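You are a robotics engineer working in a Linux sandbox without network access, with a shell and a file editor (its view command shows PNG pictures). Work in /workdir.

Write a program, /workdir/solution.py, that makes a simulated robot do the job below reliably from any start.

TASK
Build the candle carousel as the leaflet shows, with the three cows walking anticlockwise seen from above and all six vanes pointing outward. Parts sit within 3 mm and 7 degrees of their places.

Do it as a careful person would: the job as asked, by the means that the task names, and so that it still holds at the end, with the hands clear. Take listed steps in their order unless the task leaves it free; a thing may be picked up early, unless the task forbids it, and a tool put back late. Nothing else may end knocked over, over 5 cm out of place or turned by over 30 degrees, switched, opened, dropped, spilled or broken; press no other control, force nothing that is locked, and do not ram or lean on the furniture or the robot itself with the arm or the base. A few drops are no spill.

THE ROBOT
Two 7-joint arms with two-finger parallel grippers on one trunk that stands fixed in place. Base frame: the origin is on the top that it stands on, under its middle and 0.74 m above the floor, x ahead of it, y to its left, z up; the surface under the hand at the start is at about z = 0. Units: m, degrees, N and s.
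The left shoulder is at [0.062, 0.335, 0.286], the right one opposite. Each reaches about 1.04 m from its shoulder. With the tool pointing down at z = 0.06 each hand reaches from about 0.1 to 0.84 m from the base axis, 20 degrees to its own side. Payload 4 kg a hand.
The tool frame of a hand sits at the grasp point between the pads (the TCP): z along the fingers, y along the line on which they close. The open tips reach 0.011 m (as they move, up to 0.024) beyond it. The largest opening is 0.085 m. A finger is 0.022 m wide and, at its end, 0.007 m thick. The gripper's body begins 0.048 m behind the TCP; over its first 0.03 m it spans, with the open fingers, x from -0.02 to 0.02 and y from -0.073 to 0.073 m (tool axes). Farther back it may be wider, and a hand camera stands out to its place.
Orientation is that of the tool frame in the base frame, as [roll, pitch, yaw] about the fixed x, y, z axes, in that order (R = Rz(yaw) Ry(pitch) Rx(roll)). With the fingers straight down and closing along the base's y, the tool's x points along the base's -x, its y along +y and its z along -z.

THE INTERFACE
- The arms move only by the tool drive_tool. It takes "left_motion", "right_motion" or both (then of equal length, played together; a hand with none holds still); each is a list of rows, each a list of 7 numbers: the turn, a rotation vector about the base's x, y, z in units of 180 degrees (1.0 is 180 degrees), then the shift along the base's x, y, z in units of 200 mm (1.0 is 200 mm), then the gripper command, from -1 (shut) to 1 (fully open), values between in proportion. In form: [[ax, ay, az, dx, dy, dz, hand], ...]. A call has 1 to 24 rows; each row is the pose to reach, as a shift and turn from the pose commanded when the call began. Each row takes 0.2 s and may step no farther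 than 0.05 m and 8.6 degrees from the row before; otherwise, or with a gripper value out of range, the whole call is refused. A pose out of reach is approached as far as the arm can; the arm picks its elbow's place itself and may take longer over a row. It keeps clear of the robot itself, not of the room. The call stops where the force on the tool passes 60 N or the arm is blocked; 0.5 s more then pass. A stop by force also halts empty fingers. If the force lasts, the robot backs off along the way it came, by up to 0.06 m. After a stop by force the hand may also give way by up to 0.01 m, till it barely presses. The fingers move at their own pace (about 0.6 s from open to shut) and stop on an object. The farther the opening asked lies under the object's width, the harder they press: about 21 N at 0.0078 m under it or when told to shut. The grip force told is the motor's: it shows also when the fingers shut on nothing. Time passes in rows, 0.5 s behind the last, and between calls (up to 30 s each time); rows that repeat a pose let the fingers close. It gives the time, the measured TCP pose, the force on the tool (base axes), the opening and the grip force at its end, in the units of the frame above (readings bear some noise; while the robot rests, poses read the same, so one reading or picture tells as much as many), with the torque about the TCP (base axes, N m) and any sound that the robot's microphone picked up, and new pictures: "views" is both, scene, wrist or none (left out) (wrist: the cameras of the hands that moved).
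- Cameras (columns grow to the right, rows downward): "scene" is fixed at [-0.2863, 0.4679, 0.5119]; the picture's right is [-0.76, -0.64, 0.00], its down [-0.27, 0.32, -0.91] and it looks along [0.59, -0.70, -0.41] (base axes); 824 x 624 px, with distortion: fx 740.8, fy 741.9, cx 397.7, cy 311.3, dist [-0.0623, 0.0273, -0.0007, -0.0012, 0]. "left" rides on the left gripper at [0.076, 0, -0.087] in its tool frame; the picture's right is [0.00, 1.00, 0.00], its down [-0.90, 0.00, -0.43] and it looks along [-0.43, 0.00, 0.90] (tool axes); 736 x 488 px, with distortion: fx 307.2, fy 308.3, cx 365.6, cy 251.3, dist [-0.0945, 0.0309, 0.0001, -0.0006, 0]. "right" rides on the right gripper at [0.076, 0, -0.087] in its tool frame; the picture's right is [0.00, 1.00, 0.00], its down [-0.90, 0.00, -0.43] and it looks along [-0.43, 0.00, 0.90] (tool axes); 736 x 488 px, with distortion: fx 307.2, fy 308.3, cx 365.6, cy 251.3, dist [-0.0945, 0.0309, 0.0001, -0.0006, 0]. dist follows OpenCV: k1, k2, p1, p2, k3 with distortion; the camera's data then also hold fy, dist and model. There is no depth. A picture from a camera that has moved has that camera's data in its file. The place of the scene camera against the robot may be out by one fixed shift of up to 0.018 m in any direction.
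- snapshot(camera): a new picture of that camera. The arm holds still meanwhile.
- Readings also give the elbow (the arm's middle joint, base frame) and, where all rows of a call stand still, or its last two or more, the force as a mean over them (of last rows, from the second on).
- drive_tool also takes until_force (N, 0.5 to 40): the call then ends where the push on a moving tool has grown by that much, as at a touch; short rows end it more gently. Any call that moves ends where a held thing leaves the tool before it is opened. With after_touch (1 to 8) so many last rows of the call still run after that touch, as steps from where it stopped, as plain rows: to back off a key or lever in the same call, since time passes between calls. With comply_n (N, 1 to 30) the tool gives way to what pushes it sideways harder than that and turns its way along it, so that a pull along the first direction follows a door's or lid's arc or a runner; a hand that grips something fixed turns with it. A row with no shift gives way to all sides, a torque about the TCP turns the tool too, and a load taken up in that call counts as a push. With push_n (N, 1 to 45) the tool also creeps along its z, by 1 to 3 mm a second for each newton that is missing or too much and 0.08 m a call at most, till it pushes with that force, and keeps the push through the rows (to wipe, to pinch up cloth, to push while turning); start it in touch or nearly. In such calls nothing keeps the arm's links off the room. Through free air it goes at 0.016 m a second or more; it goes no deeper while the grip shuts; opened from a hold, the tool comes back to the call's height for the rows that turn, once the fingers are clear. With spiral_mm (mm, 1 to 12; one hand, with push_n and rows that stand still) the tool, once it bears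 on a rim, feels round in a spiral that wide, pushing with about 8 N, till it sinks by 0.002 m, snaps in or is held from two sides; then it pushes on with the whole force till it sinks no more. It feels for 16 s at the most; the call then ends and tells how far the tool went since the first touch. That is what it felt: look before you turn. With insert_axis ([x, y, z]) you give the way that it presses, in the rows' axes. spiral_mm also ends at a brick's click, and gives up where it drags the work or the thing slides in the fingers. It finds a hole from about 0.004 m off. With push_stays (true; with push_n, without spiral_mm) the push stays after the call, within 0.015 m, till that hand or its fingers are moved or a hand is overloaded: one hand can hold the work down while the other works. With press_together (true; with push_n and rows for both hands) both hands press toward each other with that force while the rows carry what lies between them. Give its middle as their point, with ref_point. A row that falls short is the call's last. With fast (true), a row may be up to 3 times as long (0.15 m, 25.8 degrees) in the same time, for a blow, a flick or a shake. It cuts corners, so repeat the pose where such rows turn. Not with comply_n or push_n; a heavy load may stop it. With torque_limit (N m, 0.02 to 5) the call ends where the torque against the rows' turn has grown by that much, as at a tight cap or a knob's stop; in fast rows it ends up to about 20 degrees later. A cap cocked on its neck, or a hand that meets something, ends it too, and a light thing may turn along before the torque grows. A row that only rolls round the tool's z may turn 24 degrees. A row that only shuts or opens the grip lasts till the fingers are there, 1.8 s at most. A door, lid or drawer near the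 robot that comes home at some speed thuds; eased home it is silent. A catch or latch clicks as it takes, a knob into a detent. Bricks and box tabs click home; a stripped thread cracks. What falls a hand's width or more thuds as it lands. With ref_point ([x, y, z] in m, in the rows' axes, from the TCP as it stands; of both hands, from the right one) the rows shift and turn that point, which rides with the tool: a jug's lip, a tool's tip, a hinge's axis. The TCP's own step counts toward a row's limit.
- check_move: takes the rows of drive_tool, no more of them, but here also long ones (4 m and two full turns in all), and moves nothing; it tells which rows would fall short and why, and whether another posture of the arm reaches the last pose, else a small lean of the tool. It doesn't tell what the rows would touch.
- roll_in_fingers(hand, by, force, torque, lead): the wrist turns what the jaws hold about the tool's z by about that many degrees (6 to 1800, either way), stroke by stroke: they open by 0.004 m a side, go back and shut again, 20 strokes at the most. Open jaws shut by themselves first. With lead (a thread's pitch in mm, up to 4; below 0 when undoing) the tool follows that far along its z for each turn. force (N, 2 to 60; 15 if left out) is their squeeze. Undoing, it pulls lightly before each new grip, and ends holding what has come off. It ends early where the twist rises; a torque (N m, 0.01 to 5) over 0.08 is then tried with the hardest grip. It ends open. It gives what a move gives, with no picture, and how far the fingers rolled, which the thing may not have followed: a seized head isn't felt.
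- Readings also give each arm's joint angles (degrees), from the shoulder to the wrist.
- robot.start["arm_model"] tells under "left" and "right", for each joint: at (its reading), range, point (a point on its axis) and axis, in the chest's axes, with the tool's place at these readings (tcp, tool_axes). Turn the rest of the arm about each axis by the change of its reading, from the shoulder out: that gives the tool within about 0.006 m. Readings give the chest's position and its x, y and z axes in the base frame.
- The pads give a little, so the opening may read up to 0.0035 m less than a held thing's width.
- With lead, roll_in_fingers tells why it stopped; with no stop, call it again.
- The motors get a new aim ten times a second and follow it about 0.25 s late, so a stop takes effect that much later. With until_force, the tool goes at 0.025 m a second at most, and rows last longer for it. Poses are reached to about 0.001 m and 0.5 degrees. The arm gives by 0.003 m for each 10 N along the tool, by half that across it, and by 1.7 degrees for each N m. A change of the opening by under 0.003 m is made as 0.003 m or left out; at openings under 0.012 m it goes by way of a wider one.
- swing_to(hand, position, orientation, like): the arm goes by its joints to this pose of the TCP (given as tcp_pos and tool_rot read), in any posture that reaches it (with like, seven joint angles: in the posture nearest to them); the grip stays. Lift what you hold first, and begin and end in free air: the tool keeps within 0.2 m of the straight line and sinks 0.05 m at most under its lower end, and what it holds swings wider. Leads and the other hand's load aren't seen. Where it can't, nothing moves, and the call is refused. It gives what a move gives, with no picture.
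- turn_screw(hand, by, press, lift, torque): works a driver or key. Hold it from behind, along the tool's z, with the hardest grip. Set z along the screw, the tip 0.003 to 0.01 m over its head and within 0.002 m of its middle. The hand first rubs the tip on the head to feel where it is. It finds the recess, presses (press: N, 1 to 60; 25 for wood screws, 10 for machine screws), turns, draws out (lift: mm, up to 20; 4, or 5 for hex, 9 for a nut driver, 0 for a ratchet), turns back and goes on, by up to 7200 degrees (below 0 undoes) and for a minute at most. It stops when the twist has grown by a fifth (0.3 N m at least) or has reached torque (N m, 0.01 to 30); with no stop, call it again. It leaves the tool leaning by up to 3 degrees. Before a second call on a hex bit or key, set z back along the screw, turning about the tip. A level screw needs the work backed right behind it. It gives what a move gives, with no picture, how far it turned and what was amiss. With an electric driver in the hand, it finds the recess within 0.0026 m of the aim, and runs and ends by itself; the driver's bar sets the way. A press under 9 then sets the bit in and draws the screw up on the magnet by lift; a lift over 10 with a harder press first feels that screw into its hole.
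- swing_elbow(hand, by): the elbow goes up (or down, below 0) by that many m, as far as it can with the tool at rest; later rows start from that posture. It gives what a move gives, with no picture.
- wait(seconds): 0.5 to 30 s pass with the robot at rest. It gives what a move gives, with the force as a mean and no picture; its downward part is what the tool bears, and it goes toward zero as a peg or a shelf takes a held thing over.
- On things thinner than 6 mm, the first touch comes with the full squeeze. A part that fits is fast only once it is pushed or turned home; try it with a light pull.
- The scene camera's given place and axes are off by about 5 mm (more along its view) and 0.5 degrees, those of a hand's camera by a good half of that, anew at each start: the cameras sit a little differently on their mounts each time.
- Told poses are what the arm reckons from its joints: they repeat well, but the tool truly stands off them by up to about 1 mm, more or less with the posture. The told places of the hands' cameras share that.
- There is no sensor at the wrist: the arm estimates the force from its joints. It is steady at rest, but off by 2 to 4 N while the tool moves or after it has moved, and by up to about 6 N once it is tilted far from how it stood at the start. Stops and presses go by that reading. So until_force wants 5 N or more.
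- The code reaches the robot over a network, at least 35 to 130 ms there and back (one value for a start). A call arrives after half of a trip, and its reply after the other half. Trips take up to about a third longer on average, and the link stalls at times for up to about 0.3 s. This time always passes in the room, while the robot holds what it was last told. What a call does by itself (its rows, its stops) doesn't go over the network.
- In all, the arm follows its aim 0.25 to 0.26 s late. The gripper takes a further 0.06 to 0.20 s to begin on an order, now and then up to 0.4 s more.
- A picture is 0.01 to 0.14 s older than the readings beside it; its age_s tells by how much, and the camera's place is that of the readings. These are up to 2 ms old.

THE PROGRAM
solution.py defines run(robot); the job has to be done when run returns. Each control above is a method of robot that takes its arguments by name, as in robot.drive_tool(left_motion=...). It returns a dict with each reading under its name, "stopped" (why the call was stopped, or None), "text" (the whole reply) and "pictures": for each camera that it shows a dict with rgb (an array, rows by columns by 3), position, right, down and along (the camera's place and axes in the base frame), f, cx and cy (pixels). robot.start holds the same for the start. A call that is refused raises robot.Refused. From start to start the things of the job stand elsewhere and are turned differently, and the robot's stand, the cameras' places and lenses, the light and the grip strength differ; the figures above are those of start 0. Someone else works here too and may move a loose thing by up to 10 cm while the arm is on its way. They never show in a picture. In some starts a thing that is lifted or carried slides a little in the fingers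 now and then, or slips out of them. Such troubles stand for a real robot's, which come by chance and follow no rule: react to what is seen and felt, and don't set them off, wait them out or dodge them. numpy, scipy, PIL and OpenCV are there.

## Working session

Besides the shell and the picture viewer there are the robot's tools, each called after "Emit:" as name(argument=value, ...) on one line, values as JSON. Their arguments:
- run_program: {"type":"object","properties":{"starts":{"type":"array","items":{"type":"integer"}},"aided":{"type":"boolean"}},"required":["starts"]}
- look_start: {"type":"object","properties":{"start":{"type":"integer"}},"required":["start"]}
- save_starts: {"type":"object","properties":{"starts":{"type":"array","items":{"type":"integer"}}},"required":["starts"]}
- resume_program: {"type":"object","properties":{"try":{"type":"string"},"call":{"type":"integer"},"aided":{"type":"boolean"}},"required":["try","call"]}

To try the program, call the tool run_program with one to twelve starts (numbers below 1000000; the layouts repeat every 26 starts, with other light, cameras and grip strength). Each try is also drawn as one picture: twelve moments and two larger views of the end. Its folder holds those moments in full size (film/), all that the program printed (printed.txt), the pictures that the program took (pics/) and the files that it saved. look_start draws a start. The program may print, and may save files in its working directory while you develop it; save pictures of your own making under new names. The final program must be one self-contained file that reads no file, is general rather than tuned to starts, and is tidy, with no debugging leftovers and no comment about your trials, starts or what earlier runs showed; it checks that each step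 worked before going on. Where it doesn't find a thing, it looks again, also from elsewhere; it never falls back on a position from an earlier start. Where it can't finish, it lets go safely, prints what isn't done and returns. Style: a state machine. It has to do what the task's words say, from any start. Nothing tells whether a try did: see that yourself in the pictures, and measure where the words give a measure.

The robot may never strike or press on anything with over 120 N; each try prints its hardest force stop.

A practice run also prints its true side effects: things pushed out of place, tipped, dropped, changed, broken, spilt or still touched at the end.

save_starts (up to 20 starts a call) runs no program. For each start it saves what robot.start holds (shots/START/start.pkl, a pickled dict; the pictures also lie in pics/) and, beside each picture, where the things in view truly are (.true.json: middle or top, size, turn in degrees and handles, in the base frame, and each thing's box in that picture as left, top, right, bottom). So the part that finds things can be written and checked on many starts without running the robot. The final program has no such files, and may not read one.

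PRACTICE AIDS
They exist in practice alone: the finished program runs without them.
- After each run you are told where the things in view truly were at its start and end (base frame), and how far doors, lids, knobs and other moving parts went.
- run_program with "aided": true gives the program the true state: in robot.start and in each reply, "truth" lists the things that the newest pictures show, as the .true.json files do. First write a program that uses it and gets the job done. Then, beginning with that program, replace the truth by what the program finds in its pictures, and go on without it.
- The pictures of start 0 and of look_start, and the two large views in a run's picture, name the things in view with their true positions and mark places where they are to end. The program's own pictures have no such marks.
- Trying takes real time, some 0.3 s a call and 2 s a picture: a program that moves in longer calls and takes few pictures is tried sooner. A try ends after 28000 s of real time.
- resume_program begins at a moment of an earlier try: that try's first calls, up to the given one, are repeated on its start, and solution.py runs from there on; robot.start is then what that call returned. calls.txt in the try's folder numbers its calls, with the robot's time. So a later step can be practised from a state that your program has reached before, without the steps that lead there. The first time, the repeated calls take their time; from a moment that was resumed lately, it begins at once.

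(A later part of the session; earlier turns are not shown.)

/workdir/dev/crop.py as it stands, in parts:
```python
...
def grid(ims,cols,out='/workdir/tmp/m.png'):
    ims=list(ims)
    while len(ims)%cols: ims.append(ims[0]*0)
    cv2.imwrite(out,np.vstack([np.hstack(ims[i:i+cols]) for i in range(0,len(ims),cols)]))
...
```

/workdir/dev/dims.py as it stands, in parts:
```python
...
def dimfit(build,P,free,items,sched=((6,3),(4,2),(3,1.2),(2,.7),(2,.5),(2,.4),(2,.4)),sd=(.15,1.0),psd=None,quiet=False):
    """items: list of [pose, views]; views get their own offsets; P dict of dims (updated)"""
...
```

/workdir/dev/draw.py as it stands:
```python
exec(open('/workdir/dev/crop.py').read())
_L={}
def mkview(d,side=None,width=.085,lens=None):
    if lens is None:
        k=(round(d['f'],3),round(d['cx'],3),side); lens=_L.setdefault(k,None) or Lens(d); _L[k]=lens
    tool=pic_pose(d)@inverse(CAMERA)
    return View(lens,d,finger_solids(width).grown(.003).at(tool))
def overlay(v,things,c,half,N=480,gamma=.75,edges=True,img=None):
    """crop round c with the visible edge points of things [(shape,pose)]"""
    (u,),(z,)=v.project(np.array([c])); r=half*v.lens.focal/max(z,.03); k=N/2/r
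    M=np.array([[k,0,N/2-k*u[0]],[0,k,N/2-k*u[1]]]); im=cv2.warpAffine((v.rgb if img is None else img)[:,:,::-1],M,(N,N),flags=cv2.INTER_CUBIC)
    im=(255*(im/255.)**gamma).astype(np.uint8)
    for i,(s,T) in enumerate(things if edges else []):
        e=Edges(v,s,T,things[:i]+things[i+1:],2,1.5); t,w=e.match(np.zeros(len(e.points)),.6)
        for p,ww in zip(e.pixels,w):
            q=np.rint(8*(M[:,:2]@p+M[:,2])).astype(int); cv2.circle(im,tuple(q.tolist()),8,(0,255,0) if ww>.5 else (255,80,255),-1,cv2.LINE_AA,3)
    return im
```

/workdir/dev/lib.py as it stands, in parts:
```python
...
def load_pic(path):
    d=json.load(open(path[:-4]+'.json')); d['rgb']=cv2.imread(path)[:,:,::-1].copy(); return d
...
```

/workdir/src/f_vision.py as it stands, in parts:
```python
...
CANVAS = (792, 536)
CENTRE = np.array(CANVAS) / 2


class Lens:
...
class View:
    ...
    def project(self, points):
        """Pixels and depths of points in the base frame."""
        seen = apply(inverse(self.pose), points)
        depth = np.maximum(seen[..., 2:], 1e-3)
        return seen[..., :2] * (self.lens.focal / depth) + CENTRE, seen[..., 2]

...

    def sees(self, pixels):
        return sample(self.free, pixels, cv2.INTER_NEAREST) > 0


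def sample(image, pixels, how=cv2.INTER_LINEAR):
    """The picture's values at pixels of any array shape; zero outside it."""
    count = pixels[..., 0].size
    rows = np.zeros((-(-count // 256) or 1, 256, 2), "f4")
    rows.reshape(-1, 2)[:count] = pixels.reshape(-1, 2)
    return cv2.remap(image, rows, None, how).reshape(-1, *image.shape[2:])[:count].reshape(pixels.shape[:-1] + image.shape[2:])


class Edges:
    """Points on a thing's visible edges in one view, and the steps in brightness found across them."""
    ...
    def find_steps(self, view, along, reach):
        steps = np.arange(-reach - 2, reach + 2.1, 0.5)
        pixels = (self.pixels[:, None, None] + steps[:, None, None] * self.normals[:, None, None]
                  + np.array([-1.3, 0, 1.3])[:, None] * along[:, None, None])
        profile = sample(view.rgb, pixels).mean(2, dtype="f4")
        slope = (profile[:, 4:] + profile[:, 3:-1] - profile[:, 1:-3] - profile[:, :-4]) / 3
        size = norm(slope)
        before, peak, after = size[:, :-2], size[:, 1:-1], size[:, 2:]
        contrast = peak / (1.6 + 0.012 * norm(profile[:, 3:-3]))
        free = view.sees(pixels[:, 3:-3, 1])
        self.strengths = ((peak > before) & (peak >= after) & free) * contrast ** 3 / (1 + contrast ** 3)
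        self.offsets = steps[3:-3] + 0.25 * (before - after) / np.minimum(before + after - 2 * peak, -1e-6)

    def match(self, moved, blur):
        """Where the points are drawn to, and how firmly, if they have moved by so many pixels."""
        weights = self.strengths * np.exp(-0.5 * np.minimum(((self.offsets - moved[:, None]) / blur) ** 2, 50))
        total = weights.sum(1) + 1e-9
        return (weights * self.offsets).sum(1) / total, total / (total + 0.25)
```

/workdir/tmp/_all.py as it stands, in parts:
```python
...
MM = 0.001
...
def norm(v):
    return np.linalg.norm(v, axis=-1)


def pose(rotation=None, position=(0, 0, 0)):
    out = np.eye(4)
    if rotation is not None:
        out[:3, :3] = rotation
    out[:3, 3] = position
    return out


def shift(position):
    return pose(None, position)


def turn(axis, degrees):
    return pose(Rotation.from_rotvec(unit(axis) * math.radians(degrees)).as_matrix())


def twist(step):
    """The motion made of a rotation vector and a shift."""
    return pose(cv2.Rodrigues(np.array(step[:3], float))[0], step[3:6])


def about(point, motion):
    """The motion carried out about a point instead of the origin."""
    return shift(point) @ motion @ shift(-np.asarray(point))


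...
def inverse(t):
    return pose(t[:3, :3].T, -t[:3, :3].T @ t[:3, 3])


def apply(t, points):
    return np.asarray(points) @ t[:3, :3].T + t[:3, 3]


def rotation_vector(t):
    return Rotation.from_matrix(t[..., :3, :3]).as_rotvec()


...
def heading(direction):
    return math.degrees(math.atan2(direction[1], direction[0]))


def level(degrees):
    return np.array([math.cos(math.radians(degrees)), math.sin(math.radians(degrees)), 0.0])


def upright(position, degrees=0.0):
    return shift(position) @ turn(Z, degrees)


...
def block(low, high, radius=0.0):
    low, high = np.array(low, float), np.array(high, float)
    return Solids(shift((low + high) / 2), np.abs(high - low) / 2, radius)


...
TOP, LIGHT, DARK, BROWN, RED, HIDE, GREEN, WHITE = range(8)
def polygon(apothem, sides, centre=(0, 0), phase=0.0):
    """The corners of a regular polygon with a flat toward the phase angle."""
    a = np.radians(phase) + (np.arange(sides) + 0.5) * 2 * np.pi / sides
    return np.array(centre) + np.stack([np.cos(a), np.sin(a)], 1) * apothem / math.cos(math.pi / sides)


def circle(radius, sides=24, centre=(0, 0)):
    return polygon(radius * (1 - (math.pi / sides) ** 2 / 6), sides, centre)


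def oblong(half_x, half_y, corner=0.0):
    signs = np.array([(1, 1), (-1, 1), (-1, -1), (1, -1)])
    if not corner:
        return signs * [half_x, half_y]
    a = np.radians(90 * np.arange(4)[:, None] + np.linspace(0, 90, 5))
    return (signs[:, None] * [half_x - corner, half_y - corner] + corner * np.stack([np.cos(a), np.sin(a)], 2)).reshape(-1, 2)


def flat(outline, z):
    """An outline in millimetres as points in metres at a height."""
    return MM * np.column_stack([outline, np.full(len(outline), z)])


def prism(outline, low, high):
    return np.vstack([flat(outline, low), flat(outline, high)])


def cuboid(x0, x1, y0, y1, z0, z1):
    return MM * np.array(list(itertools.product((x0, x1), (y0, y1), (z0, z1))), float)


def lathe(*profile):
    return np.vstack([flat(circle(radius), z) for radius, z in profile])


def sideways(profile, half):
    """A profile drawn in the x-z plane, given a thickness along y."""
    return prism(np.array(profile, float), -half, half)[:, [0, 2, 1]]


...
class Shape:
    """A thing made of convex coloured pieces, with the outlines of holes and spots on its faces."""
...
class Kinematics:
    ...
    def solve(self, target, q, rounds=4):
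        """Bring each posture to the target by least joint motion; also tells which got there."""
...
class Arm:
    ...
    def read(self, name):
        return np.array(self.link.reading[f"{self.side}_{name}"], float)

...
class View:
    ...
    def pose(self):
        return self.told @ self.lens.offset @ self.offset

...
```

View /workdir/tmp/m.png

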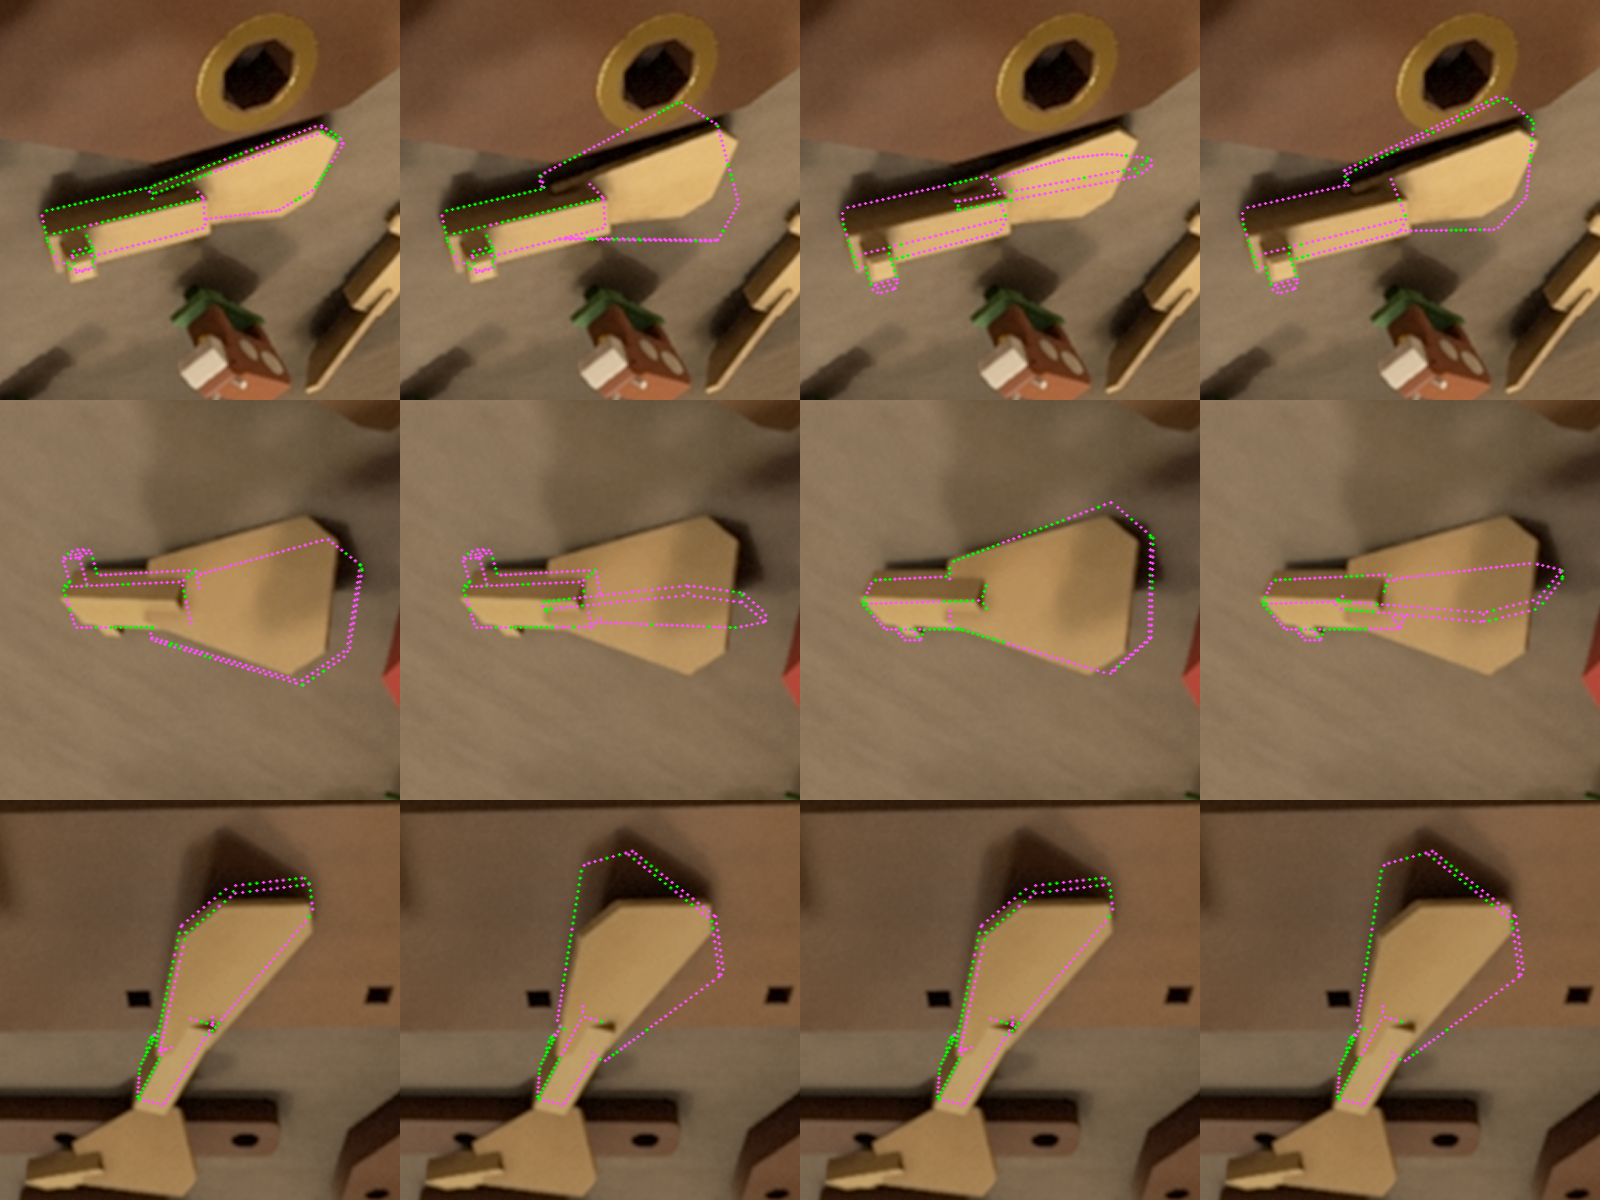

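```bash
cd /workdir; cat > tmp/a.py <<'E'
exec(open('/workdir/dev/dims.py').read())
def vane(p):
    out=np.array([(p['b0'],p['w0']),(p['b1'],p['w1']),(p['b2'],p['w2'])]);out=np.vstack([out,out[::-1]*[1,-1]])
    blade=apply(shift((0,p['by']*MM,p['bz']*MM))@turn(X,p['tilt']),prism(out,-p['t'],p['t']))
    s,c=p['s'],p['c']
    peg=np.vstack([prism(oblong(s,s),-p['L']+c,0),flat(oblong(s-c,s-c),-p['L'])])
    return Shape([(LIGHT,cuboid(p['r0'],p['r1'],-p['rw'],p['rw'],0,p['rh'])),(LIGHT,peg),(LIGHT,blade)])
P=dict(b0=22,b1=63,b2=72,w0=8,w1=18,w2=11,by=0,bz=9.5,tilt=35,t=1,s=2.7,c=.7,L=8,r0=-4.5,r1=33,rw=4,rh=12)
def from_truth(c,yaw,roll,S):
    return upright(c,yaw)@turn(X,roll)@shift(-S.middle)
sets=[((.187,-.076,.009),-95,161,(60,65,70,75)),((.137,.09,.01),-49,-75,(114,119,123)),((.42,.06,.029),-22,0,(128,132,137,142,146))]
it=[[from_truth(c,yaw,roll,vane(P)),[mkview(R5(n)) for n in ns]] for c,yaw,roll,ns in sets]
it[1][0]=about((.137,.09,.01),turn(it[1][0][:3,1]*0+np.cross(Z,it[1][0][:3,0]),12))@it[1][0]
dimfit(vane,P,[],it,sched=((14,6),(10,5),(8,4),(6,3),(4,2)))
dimfit(vane,P,list(P),it,sched=((6,3),(6,3),(4,2),(4,2),(3,1.2),(3,1.2),(2,.7),(2,.7),(2,.5),(2,.5),(2,.4),(2,.4)))
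S=vane(P);print(S.points.min(0),S.points.max(0),np.ptp(S.points,axis=0))
ims=[]
for (T,V),s in zip(it,sets):
    print(T.round(4),apply(T,S.middle),(apply(T,S.points)[:,2].min()*1000).round(2))
    ims+=[overlay(v,[(S,T)],s[0],.047,N=480) for v in V]
grid(ims,4)
E
time python3 tmp/a.py
```

```text
rms 0.885 support [1.0, 0.99, 1.0, 0.98, 0.99, 0.99, 0.91, 0.99, 0.99, 0.99, 0.99, 1.0]
b0=21.66±0.10 b1=62.86±0.20 b2=70.75±0.21 w0=7.91±0.05 w1=17.79±0.06 w2=11.82±0.09 by=-0.20±0.04 bz=10.17±0.06 tilt=28.18±0.18 t=0.98±0.02 s=2.98±0.04 c=-0.01±0.05 L=8.13±0.07 r0=-4.70±0.06 r1=32.97±0.12 rw=4.81±0.02 rh=12.33±0.06
rms 0.26 support [0.9, 0.88, 0.74, 0.76, 0.89, 0.87, 0.47, 0.79, 0.52, 0.88, 0.89, 0.72]
[-0.0047 -0.0163 -0.0081] [0.0707 0.0159 0.0194] [0.0754 0.0323 0.0276]
[[-0.0932 -0.9433 -0.3184  0.1927]
 [-0.9956  0.0875  0.0323 -0.0423]
 [-0.0026  0.3201 -0.9474  0.0173]
 [ 0.      0.      0.      1.    ]] [ 0.188  -0.075   0.0118] 3.54
[[ 0.652   0.2405  0.7191  0.1104]
 [-0.753   0.0947  0.6511  0.1114]
 [ 0.0885 -0.966   0.2429  0.0051]
 [ 0.      0.      0.      1.    ]] [0.1359 0.0902 0.0096] -0.47
[[ 0.9306  0.3661  0.0044  0.3899]
 [-0.3661  0.9305  0.0077  0.0719]
 [-0.0012 -0.0088  1.      0.0248]
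 [ 0.      0.      0.      1.    ]] [0.4206 0.0596 0.0304] 16.65
real	0m1.744s
user	0m2.902s
sys	0m0.088s
```

View /workdir/tmp/m.png

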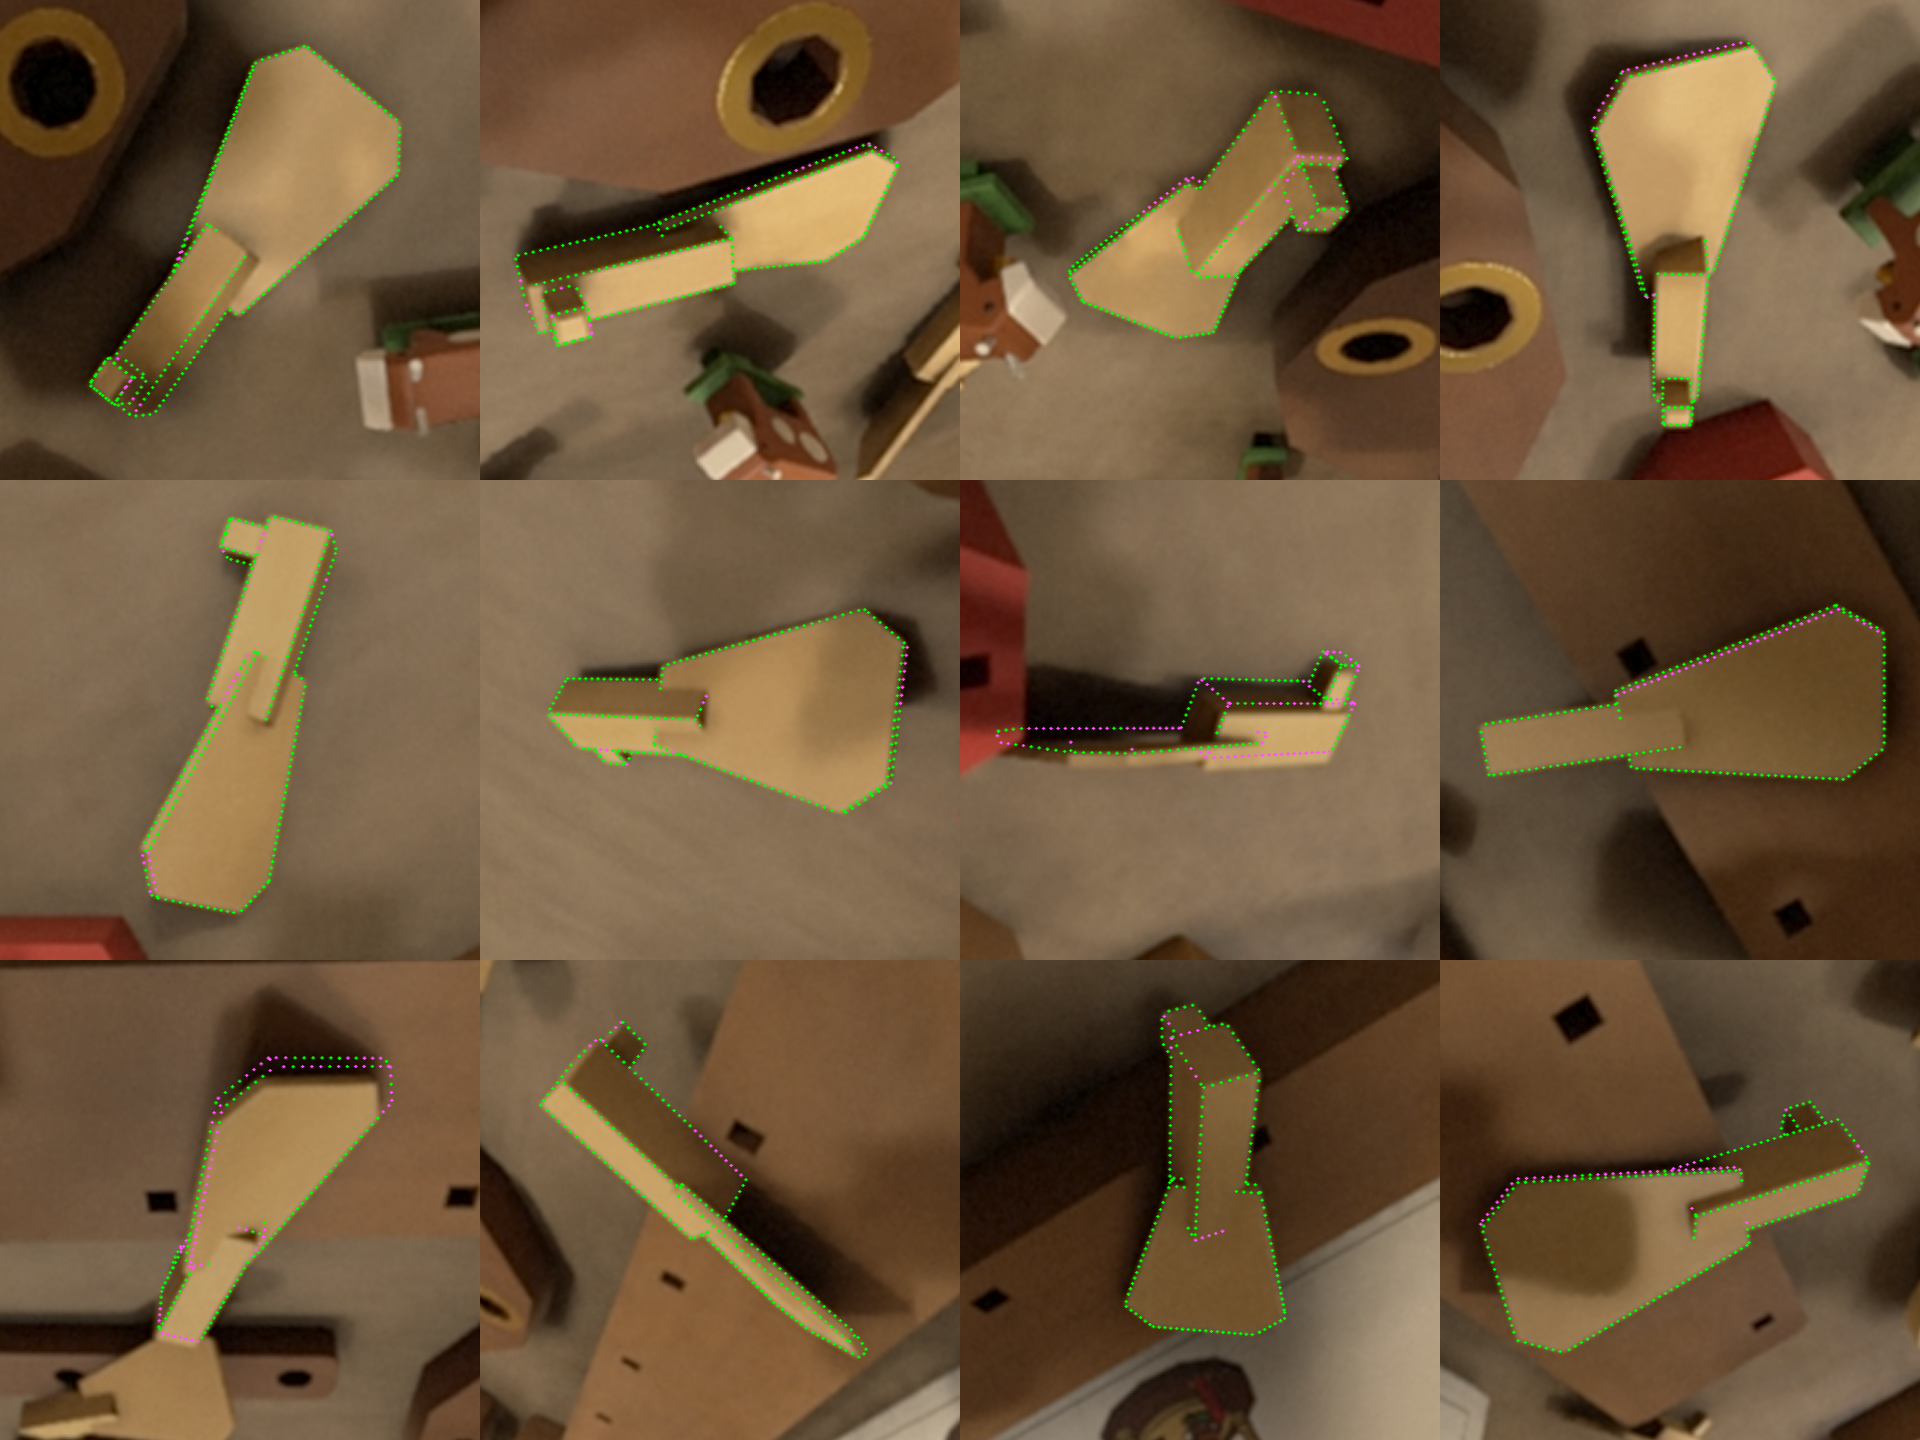

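```bash
cd /workdir; python3 - <<'E'
s=open('src/f_vision.py').read()
old=s[s.index("        profile = sample(view.rgb, pixels)"):s.index("        free = view.sees(pixels[:, 3:-3, 1])")]
new='''        profile = sample(view.rgb, pixels).mean(2, dtype="f4") ** GAMMA
        size = norm(profile[:, 4:] + profile[:, 3:-1] - profile[:, 1:-3] - profile[:, :-4]) / 3
        before, peak, after = size[:, :-2], size[:, 1:-1], size[:, 2:]
        brightness = (profile[:, 3:-3].mean(2) + 30) ** (1 / GAMMA)
        contrast = peak / (GAMMA * brightness ** (GAMMA - 1)) / (1.6 + 0.02 * brightness)
'''
s=s.replace(old,new).replace("CENTRE = np.array(CANVAS) / 2\n","CENTRE = np.array(CANVAS) / 2\nGAMMA = 2.0\n")
s+='''

class Belief:
    """How far a thing may be from a place: degrees about and metres along the given axes."""

    def __init__(self, place, turns, shifts, axes=None):
        self.place = place
        t = inverse(shift(place[:3, 3]) if axes is None else axes) @ place
        carry = np.block([[t[:3, :3], np.zeros((3, 3))], [np.cross(np.eye(3), t[:3, 3]) @ t[:3, :3], t[:3, :3]]])
        spread = np.r_[np.radians(turns) * np.ones(3), np.multiply(shifts, np.ones(3))]
        self.whiten = carry / spread[:, None]

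    def miss(self, place):
        t = inverse(self.place) @ place
        return self.whiten @ np.r_[rotation_vector(t), t[:3, 3]]


POSTURE_ERROR = Belief(np.eye(4), 0.07, 0.4 * MM)
MOUNT_ERROR = Belief(np.eye(4), 0.4, 3 * MM)
ROUGH = ((8, 3.0), (5, 2.0), (3, 1.2), (2, 0.7), (2, 0.5))
FINE = ROUGH[2:]


def fit(things, beliefs, views, others=(), stages=FINE, loose_views=False, loose_lenses=False):
    """Move the things till their edges lie on those in the pictures; tells the share that found one."""
    lenses = list(dict.fromkeys(view.lens for view in views)) if loose_lenses else []
    cameras = (list(views) if loose_views else []) + lenses
    slots = {owner: slice(6 * i, 6 * i + 6) for i, owner in enumerate(list(things) + cameras)}
    for reach, blur in stages:
        base, lean = np.zeros((6 * len(slots),) * 2), np.zeros(6 * len(slots))
        priors = [(thing, belief, thing.place) for thing, belief in zip(things, beliefs)]
        priors += [(camera, MOUNT_ERROR if camera in lenses else POSTURE_ERROR, camera.offset) for camera in cameras]
        for owner, belief, place in priors:
            base[slots[owner], slots[owner]] = belief.whiten.T @ belief.whiten
            lean[slots[owner]] = -belief.whiten.T @ belief.miss(place)
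        found = []
        for thing, view in itertools.product(things, views):
            if view.faces(thing):
                edges = Edges(view, thing.shape, thing.place, [(t.shape, t.place) for t in (*things, *others) if t is not thing], reach)
                owners = [thing] + [camera for camera in (view, view.lens) if camera in slots]
                found.append((thing, edges, np.r_[tuple(slots[owner] for owner in owners)],
                              np.hstack([edges.by_thing] + [edges.by_camera] * (len(owners) - 1))))
        step = np.zeros(len(lean))
        for _ in range(4):
            normal, side = base.copy(), lean.copy()
            for _, edges, index, jacobian in found:
                wanted, weight = edges.match(jacobian @ step[index], blur)
                weighted = jacobian.T * (weight / (0.25 + blur ** 2))
                normal[np.ix_(index, index)] += weighted @ jacobian
                side[index] += weighted @ wanted
            step = np.linalg.solve(normal, side)
        for thing in things:
            thing.place = thing.place @ twist(step[slots[thing]])
        for camera in cameras:
            camera.offset = camera.offset @ twist(step[slots[camera]])
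    shares = []
    for thing in things:
        weights = np.concatenate([edges.match(jacobian @ step[index], 0.5)[1] for t, edges, index, jacobian in found if t is thing] + [[]])
        shares.append(weights.sum() / 0.8 / (len(weights) + 8))
    return shares
'''
s=s.replace('''    def sees(self, pixels):''','''    def faces(self, thing):
        """Whether some of a thing may be in the picture."""
        pixel, depth = self.project(apply(thing.place, thing.shape.middle))
        return depth > 0.04 and (np.abs(pixel - CENTRE) < CENTRE + thing.shape.radius * self.lens.focal / depth).all()

    def sees(self, pixels):''')
open('src/f_vision.py','w').write(s)
E
cat > dev/dimshapes.py <<'E'
exec(open('/workdir/dev/dims.py').read())
class Th:
    def __init__(s,shape,place): s.shape,s.place=shape,place
def base(p):
    h=p['h']
    m=[flat(polygon(p['c'],8),h)]+[flat(polygon(p['p'],8,(s*p['rp'],0)),h) for s in(1,-1)]+[flat(polygon(p['k'],8,(0,s*p['rk'])),h) for s in(1,-1)]+[flat(circle(p['ring'],24,(0,s*p['rk'])),h+.3) for s in(1,-1)]
    return Shape([(DARK,prism(polygon(p['a'],12),0,h))],m)
def hub(p):
    h=p['h']
    return Shape([(RED,prism(polygon(p['a'],6),0,h))],[flat(polygon(p['s'],4,p['r']*level(60*k)[:2],60*k),h) for k in range(6)])
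def vane(p):
    out=np.array([(p['b0'],p['w0']),(p['b1'],p['w1']),(p['b2'],p['w2'])]);out=np.vstack([out,out[::-1]*[1,-1]])
    blade=apply(shift((0,p['by']*MM,p['bz']*MM))@turn(X,p['tilt']),prism(out,-p['t'],p['t']))
    s=p['s']
    return Shape([(LIGHT,cuboid(p['r0'],p['r1'],-p['rw'],p['rw'],0,p['rh'])),(LIGHT,cuboid(-s,s,-s,s,-p['L'],0)),(LIGHT,blade)])
def platter(p):
    h=p['h']
    return Shape([(LIGHT,prism(circle(p['R'],48),0,h)),(LIGHT,lathe((p['s'],h),(p['s'],p['H']-p['c']),(p['s']-p['c'],p['H'])))],
      [apply(turn(Z,120*k+p['ph']),flat(oblong(p['sw'],p['sl'])+[p['r'],0],h)) for k in range(3)])
def bar(p):
    h=p['h']
    return Shape([(DARK,prism(oblong(p['L'],p['w'],p['cr']),0,h))],[flat(polygon(p['c'],8),h)]+[flat(polygon(p['p'],8,(s*p['rp'],0)),h) for s in(1,-1)])
def from_truth(c,yaw,roll,S): return upright(c,yaw)@turn(X,roll)@shift(-S.middle)
PB=dict(a=83,h=18,c=3,p=5,k=7.3,rp=69,rk=69,ring=12.5);PH=dict(a=27,h=25,s=3.1,r=19)
PV=dict(b0=22,b1=64,b2=72,w0=8,w1=18,w2=12,by=0,bz=10,tilt=28,t=1,s=3,L=8,r0=-5,r1=33,rw=4.8,rh=12.3)
PP=dict(R=49.5,h=10,s=4,H=148,c=.7,sw=3.2,sl=6.5,r=33,ph=0);PC=dict(L=82,w=12,cr=5,h=12,c=4.5,p=5,rp=69)
LONG=((16,7),(12,5),(8,4),(6,3),(4,2),(3,1.2),(2,.7),(2,.5),(2,.5))
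def allviews(side): return {int(f.split('/')[-1][:3]):mkview(load_pic(f),side) for f in sorted(glob.glob(f'/workdir/runs/005_start2/pics/*_{side}.png')) if '000_' not in f}
E
cat > tmp/a.py <<'E'
exec(open('/workdir/dev/dimshapes.py').read())
for side in('right','left'):
    V=allviews(side);vs=list(V.values())
    th=[Th(base(PB),upright((.298,-.084,0),-90)),Th(hub(PH),upright((.177,.02,0),-90))]
    B=[Belief(t.place,(.05,.05,2),(.001,.001,.0001)) for t in th]
    t=time.time();print(fit(th,B,vs,stages=LONG[:5],loose_lenses=True),fit(th,B,vs,loose_lenses=True,loose_views=True),time.time()-t)
    print(side,np.degrees(rotation_vector(vs[0].lens.offset)),vs[0].lens.offset[:3,3]*1000,[t.place[:3,3] for t in th])
    print(np.std([np.r_[np.degrees(rotation_vector(v.offset)),v.offset[:3,3]*1000] for v in vs],0))
    pickle.dump(vs[0].lens.offset,open(f'/workdir/tmp/lens_{side}.pkl','wb'))
    for GAMMA in(1.,1.6,2.,2.4):
        print(GAMMA);P=dict(PH);dimfit(hub,P,list(P),[[th[1].place,[v for v in vs if v.faces(th[1])]]],sched=((2,.7),(2,.5),(2,.4)),sd=(.07,.4))
E
time python3 tmp/a.py 2>&1 | cut -c1-200
```

```text
[np.float64(0.7619663358665812), np.float64(0.8221519790252796)] [np.float64(0.8659315933091822), np.float64(0.8814364947766755)] 0.46947431564331055
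right [-0.1527  0.0571  0.0388] [ 0.3287 -2.7417 -0.0144] [array([ 0.2984, -0.0844,  0.0001]), array([0.1774, 0.0193, 0.    ])]
[0.0268 0.0208 0.0161 0.1935 0.2415 0.177 ]
1.0
a=26.99±0.03 h=24.93±0.04 s=3.04±0.01 r=18.94±0.03
rms 0.218 support [0.82, 0.75, 0.88, 0.84, 0.88, 0.86, 0.94, 1.0, 0.97, 0.94, 0.93, 0.89, 0.99, 0.92, 0.88]
1.6
a=27.00±0.03 h=25.07±0.05 s=3.15±0.01 r=18.99±0.03
rms 0.19 support [0.81, 0.71, 0.85, 0.72, 0.87, 0.85, 0.9, 1.0, 0.91, 0.91, 0.9, 0.85, 1.0, 0.9, 0.85]
2.0
a=27.00±0.03 h=25.05±0.05 s=3.20±0.01 r=19.01±0.03
rms 0.193 support [0.78, 0.64, 0.86, 0.65, 0.83, 0.85, 0.86, 1.0, 0.91, 0.89, 0.88, 0.84, 0.99, 0.88, 0.83]
2.4
a=26.98±0.03 h=25.02±0.06 s=3.25±0.01 r=19.02±0.03
rms 0.208 support [0.71, 0.65, 0.86, 0.62, 0.8, 0.88, 0.87, 1.0, 0.9, 0.86, 0.87, 0.81, 0.99, 0.88, 0.8]
[np.float64(0.7141707614989738), np.float64(0.799815721123092)] [np.float64(0.7764334566165767), np.float64(0.8524856805006749)] 0.31497645378112793
left [ 0.0687 -0.2716  0.1174] [ 1.4352 -0.6483 -3.9674] [array([ 0.2977, -0.083 ,  0.0001]), array([0.1765, 0.0205, 0.    ])]
[0.0274 0.0278 0.0177 0.1798 0.1414 0.2319]
1.0
a=27.04±0.03 h=24.78±0.06 s=3.03±0.02 r=18.98±0.03
rms 0.248 support [0.98, 0.96, 0.95, 0.79, 0.85, 0.82, 0.86, 0.88, 0.95, 0.92, 0.77, 0.76]
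1.6
a=27.03±0.03 h=24.84±0.06 s=3.16±0.02 r=19.00±0.03
rms 0.208 support [0.98, 0.95, 0.93, 0.79, 0.8, 0.8, 0.82, 0.84, 0.92, 0.93, 0.74, 0.76]
2.0
a=27.02±0.03 h=24.86±0.06 s=3.22±0.02 r=19.00±0.03
rms 0.215 support [0.98, 0.93, 0.93, 0.79, 0.79, 0.78, 0.81, 0.86, 0.88, 0.92, 0.74, 0.77]
2.4
a=26.99±0.03 h=24.84±0.06 s=3.28±0.02 r=19.00±0.03
rms 0.235 support [0.97, 0.92, 0.92, 0.77, 0.8, 0.74, 0.81, 0.84, 0.88, 0.92, 0.73, 0.75]
real	0m2.705s
user	0m3.916s
sys	0m0.092s
```

```bash
cd /workdir; sed -i 's/^GAMMA = 2.0/GAMMA = 1.9/' src/f_vision.py; cat >> dev/dimshapes.py <<'E'
def calviews():
    V={}
    for side in('right','left'):
        v=allviews(side);next(iter(v.values())).lens.offset=pickle.load(open(f'/workdir/tmp/lens_{side}.pkl','rb'));V.update(v)
    return V
MID=((6,3),(4,2),(4,2),(3,1.2),(3,1.2),(2,.7),(2,.7),(2,.5),(2,.5),(2,.4),(2,.4))
E
cat > tmp/a.py <<'E'
exec(open('/workdir/dev/dimshapes.py').read())
V=calviews()
sets=[((.187,-.076,.009),-95,161,(60,65,70,75,32,45,55)),((.137,.09,.01),-49,-75,(114,119,123)),((.42,.06,.029),-22,0,(128,132,137,142,146,150))]
it=[[from_truth(c,yaw,roll,vane(PV)),[V[n] for n in ns]] for c,yaw,roll,ns in sets]
it[1][0]=about((.137,.09,.01),turn(np.cross(Z,it[1][0][:3,0]),-5))@it[1][0]
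dimfit(vane,PV,list(PV),it,sched=MID,sd=(.05,.3))
S=vane(PV);print(S.points.min(0),S.points.max(0),np.ptp(S.points,axis=0))
for T,_ in it: print(T[2,:3],apply(T,S.middle),(apply(T,S.points)[:,2].min()*1000).round(2))
ims=[overlay(V[n],[(S,it[i][0])],sets[i][0],.047,N=480) for i,n in((1,123),(2,132))]
it=[[upright((.298,-.084,0),-90),[V[n] for n in(28,32,35,40,8,13,65)]]];dimfit(base,PB,list(PB),it,sched=MID,sd=(.05,.3))
it=[[upright((.32,.219,.012),-78),[V[n] for n in(171,175,179,185,191,197,208)]]]
for ph in range(0,120,10):
    t=Th(platter({**PP,'ph':ph}),it[0][0]);print(ph,np.round(fit([t],[Belief(t.place,2,.003)],it[0][1],stages=LONG[2:]),2),end=' ')
dimfit(platter,PP,['R','h','s','H'],it,sched=LONG,sd=(.05,.3));print(it[0][0])
ims+=[overlay(V[n],[(platter(PP),it[0][0])],(.32,.219,z),.08,N=480) for n,z in((171,.02),(179,.02),(197,.09),(208,.09))]
it=[[upright((.331,.111,0),-91),[V[n] for n in(150,156,162,166,171,128,132)]]];dimfit(bar,PC,list(PC),it,sched=MID,sd=(.05,.3));print(it[0][0])
ims+=[overlay(V[n],[(bar(PC),it[0][0])],(.331,.111,0),.09,N=480) for n in(150,156)]
grid(ims,4)
E
time python3 tmp/a.py 2>&1 | cut -c1-330
```

```text
b0=21.83±0.08 b1=63.68±0.10 b2=71.74±0.08 w0=8.02±0.04 w1=18.05±0.03 w2=12.05±0.07 by=0.12±0.04 bz=9.89±0.05 tilt=28.22±0.15 t=-0.04±0.02 s=3.00±0.02 L=8.52±0.07 r0=-4.74±0.05 r1=33.63±0.06 rw=4.81±0.02 rh=12.21±0.05
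rms 0.291 support [0.88, 0.88, 0.84, 0.8, 0.62, 0.86, 0.67, 0.8, 0.71, 0.67, 0.86, 0.73, 0.61, 0.81, 0.79, 0.85]
[-0.0047 -0.0158 -0.0085] [0.0717 0.016  0.0185] [0.0765 0.0318 0.027 ]
[ 0.0131  0.3122 -0.9499] [ 0.1874 -0.0766  0.0093] 0.36
[ 0.0881 -0.9535  0.2883] [0.136  0.091  0.0096] -0.22
[ 0.017  -0.0115  0.9998] [0.4196 0.0604 0.0306] 16.45
a=82.91±0.09 h=18.04±0.09 c=3.26±0.05 p=5.15±0.04 k=7.51±0.04 rp=68.93±0.09 rk=68.95±0.08 ring=12.45±0.03
rms 0.208 support [0.93, 0.85, 0.95, 0.85, 0.83, 0.89, 0.92]
0 [0.73] 10 [0.72] 20 [0.73] 30 [0.73] 40 [0.72] 50 [0.72] 60 [0.73] 70 [0.71] 80 [0.72] 90 [0.71] 100 [0.71] 110 [0.71] R=49.94±0.04 h=9.35±0.08 s=0.23±0.05 H=145.41±0.57
rms 0.388 support [0.76, 0.58, 0.66, 0.64, 0.44, 0.68, 0.76]
[[ 0.6762  0.7367  0.0037  0.3194]
 [-0.7367  0.6762 -0.0083  0.2194]
 [-0.0086  0.0029  1.      0.0158]
 [ 0.      0.      0.      1.    ]]
L=82.02±0.12 w=11.85±0.03 cr=5.32±0.22 h=11.85±0.07 c=4.95±0.08 p=5.58±0.05 rp=69.12±0.11
rms 0.261 support [0.61, 0.42, 0.62, 0.62, 0.57, 0.43, 0.54]
[[-0.0208  0.9998 -0.0081  0.3312]
 [-0.9998 -0.0208  0.0027  0.1117]
 [ 0.0025  0.0082  1.     -0.0002]
 [ 0.      0.      0.      1.    ]]
real	0m3.813s
user	0m4.719s
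sys	0m0.104s
```

View /workdir/tmp/m.png

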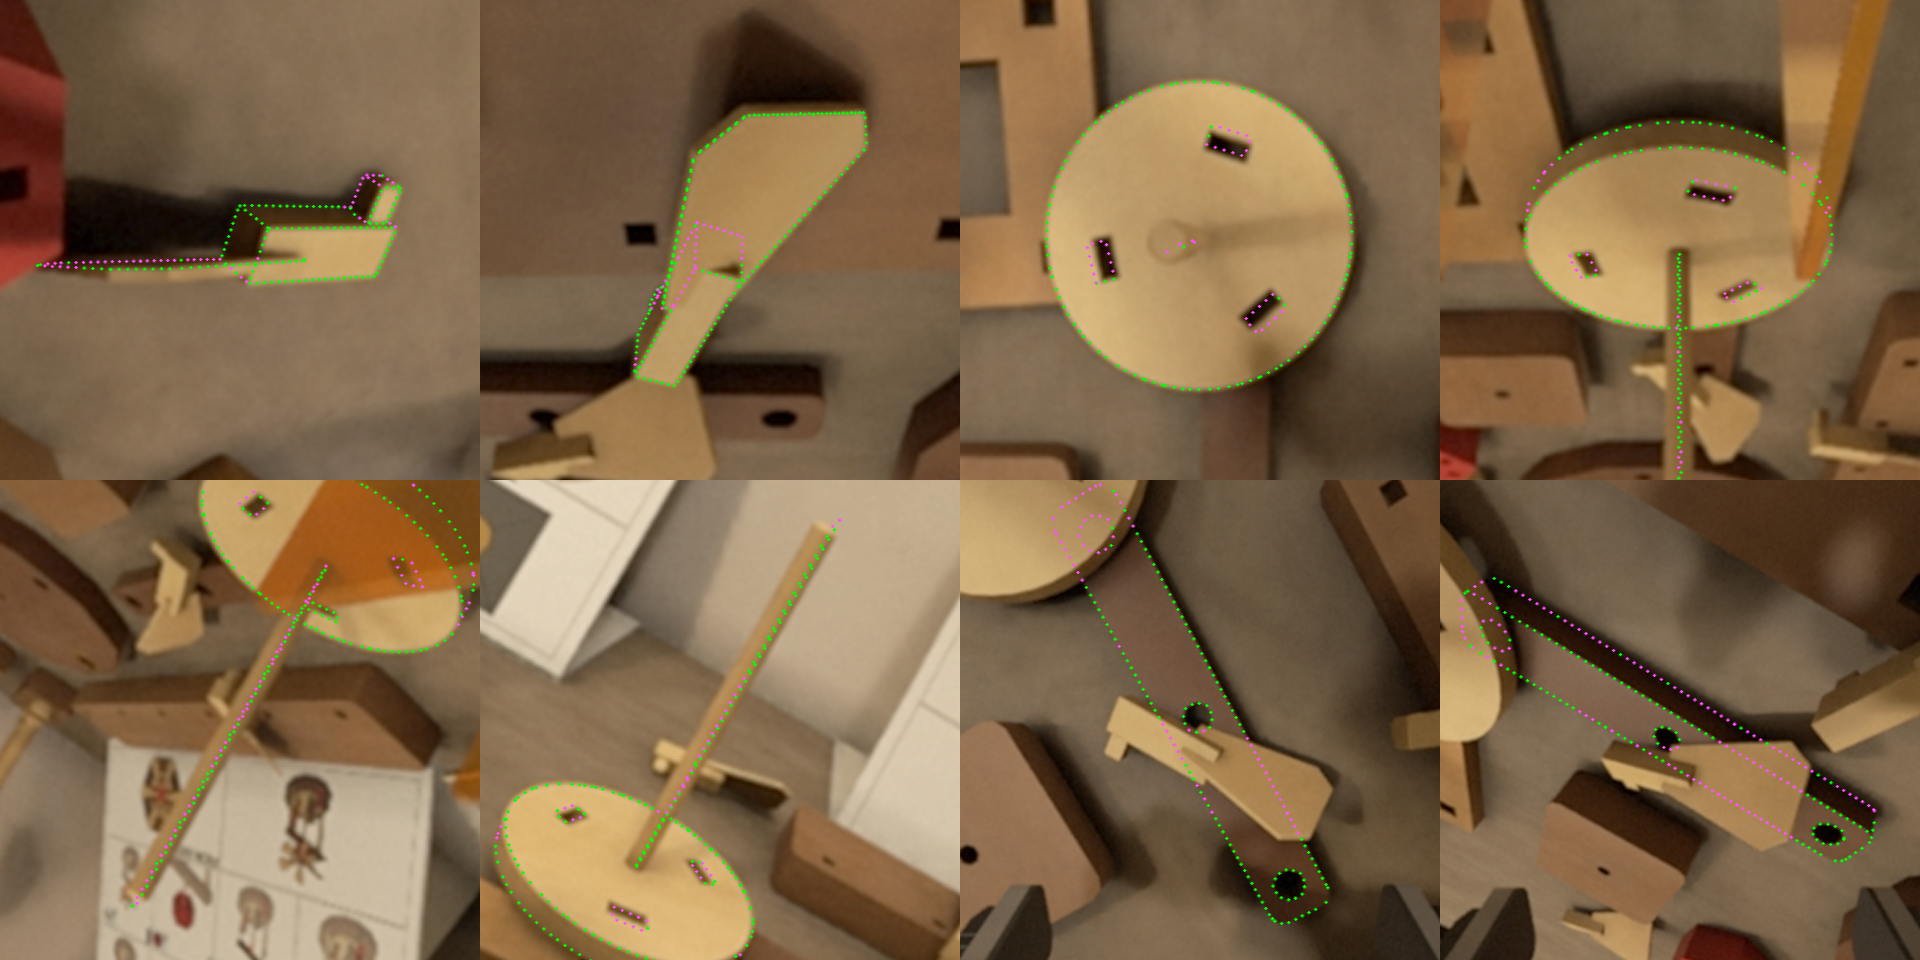

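```bash
cd /workdir; cat >> dev/dimshapes.py <<'E'
NAR=((3,1.),(2,.7),(2,.7),(2,.5),(2,.5),(2,.4),(2,.4),(2,.4))
def ellipse(cx,cz,a,b,y):
    t=np.linspace(0,2*np.pi,14)[:-1]*(-1 if y>0 else 1)
    return MM*np.stack([cx+a*np.cos(t),np.full(13,y),cz+b*np.sin(t)],1)
def cow(p):
    w=p['w'];zp=p['zp']
    body=sideways([(p['x0'],p['zb']),(p['x1'],p['zb']),(p['x1'],p['zt']),(p['x0']+p['c'],p['zt']),(p['x0'],p['zt']-p['c'])],w)
    head=sideways([(p['x1'],p['hz0']),(p['hx1'],p['hz1']),(p['hx2'],p['hz2']),(p['hx3'],p['hz3']),(p['x1'],p['zt'])],w)
    mz=sideways([(p['mx0'],p['mz0']),(p['mx1'],p['mz1']),(p['mx2'],p['mz2']),(p['mx3'],p['mz3'])],p['mw'])
    pcs=[(HIDE,body),(HIDE,head),(WHITE,mz),(GREEN,cuboid(p['p0'],p['p1'],-p['pw'],p['pw'],0,zp)),(GREEN,cuboid(-p['tl'],p['tl'],-p['tw'],p['tw'],-p['L'],0)),
         (HIDE,sideways([(p['l0'],zp),(p['l1'],zp),(p['l1']+p['lt'],p['zb']),(p['x0'],p['zb'])],w)),(HIDE,sideways([(p['l2'],zp),(p['l3'],zp),(p['x1'],p['zb']),(p['l2']-p['lt'],p['zb'])],w))]
    m=[ellipse(p['s0x'],p['s0z'],p['s0a'],p['s0b'],s*(w+.3)) for s in(1,-1)]+[ellipse(p['s1x'],p['s1z'],p['s1a'],p['s1b'],s*(w+.3)) for s in(1,-1)]
    return Shape(pcs,m)
E
cat > tmp/a.py <<'E'
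exec(open('/workdir/dev/dimshapes.py').read())
V=calviews()
sets=[((.187,-.076,.009),-95,161,(60,65,70,75,32,45,55)),((.137,.09,.01),-49,-75,(114,119,123)),((.42,.06,.029),-22,0,(128,132,137,142,146,150))]
it=[[from_truth(c,yaw,roll,vane(PV)),[V[n] for n in ns]] for c,yaw,roll,ns in sets]
it[1][0]=about((.137,.09,.01),turn(np.cross(Z,it[1][0][:3,0]),-5))@it[1][0]
dimfit(vane,PV,[],it,sched=MID[:5],sd=(.05,.3),quiet=True);dimfit(vane,PV,list(PV),it,sched=NAR[1:],sd=(.05,.3))
S=vane(PV);print(S.points.min(0),S.points.max(0),np.ptp(S.points,axis=0))
for T,_ in it: print(T[2,:3],apply(T,S.middle),(apply(T,S.points)[:,2].min()*1000).round(2))
PP.update(R=50,r=31.5,H=142)
it=[[upright((.3194,.2194,.015),-47.4),[V[n] for n in(171,175,179,185,191,197,208)]]]
dimfit(platter,PP,['r','H'],it,sched=MID,sd=(.05,.3),quiet=True);dimfit(platter,PP,['R','h','s','H','sw','sl','r'],it,sched=NAR,sd=(.05,.3));print(it[0][0])
ims=[overlay(V[n],[(platter(PP),it[0][0])],(.32,.219,z),.08,N=480) for n,z in((171,.02),(179,.02),(197,.09),(208,.09))]
# rectified side views
def rect(v,T,x0,x1,z0,z1,y=0,k=12):
    u,w=np.meshgrid(np.arange(x0,x1,1/k),np.arange(z1,z0,-1/k));P=apply(T,MM*np.stack([u,u*0+y,w],-1));im=sample(v.rgb,v.project(P)[0],cv2.INTER_CUBIC)[:,:,::-1]
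    im=(255*(im/255.)**.7).astype(np.uint8)
    for x in range(int(x0)//5*5+5,int(x1),5):
        cv2.putText(im,str(x),(int((x-x0)*k)-8,10),0,.35,(255,255,0))
        for z in range(int(z0)//5*5+5,int(z1),5): cv2.circle(im,(int((x-x0)*k),int((z1-z)*k)),1,(255,255,0),-1);cv2.putText(im,str(z),(0,int((z1-z)*k)+4),0,.35,(255,255,0))
    return im
T=upright((.246,-.184,0),108)
a=[rect(V[13],T,-28,28,-3,45,y=y) for y in(-6,0)]+[rect(V[32],T,-28,28,-3,45,y=-6)]
grid(a,3,'/workdir/tmp/m2.png')
b=[]
for n,c in((84,(.412,-.253)),(89,(.412,-.253)),(106,(.274,-.343))):
    d=np.array([*c,0])-V[n].pose[:3,3];b.append(rect(V[n],upright((*c,0),heading(d)-90),-20,20,10,160,k=8))
grid(b,3,'/workdir/tmp/m3.png')
grid(ims,4)
E
time python3 tmp/a.py 2>&1 | cut -c1-330
```

```text
b0=22.03±0.07 b1=63.85±0.10 b2=71.71±0.08 w0=7.95±0.03 w1=17.88±0.03 w2=11.96±0.07 by=-0.13±0.04 bz=10.28±0.05 tilt=27.62±0.15 t=0.87±0.02 s=3.01±0.02 L=8.37±0.07 r0=-4.90±0.05 r1=33.48±0.07 rw=4.79±0.02 rh=12.41±0.05
rms 0.23 support [0.88, 0.79, 0.77, 0.68, 0.61, 0.87, 0.82, 0.88, 0.84, 0.74, 0.77, 0.69, 0.89, 0.86, 0.76, 0.77]
[-0.0049 -0.0164 -0.0084] [0.0717 0.0161 0.0193] [0.0766 0.0325 0.0277]
[ 0.005   0.3087 -0.9512] [ 0.1876 -0.0764  0.0088] 0.53
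[ 0.0908 -0.9619  0.2579] [0.1364 0.0912 0.0099] 0.03
[0.0017 0.0017 1.    ] [0.4196 0.0605 0.0302] 16.25
R=49.81±0.04 h=9.46±0.08 s=3.99±0.02 H=141.99±0.14 sw=3.35±0.06 sl=7.33±0.08 r=30.94±0.06
rms 0.181 support [0.94, 0.94, 0.9, 0.89, 0.96, 0.88, 0.9]
[[ 0.6633  0.7483 -0.0005  0.3201]
 [-0.7483  0.6633  0.0002  0.2195]
 [ 0.0005  0.0002  1.      0.0159]
 [ 0.      0.      0.      1.    ]]
real	0m2.913s
user	0m3.907s
sys	0m0.124s
```

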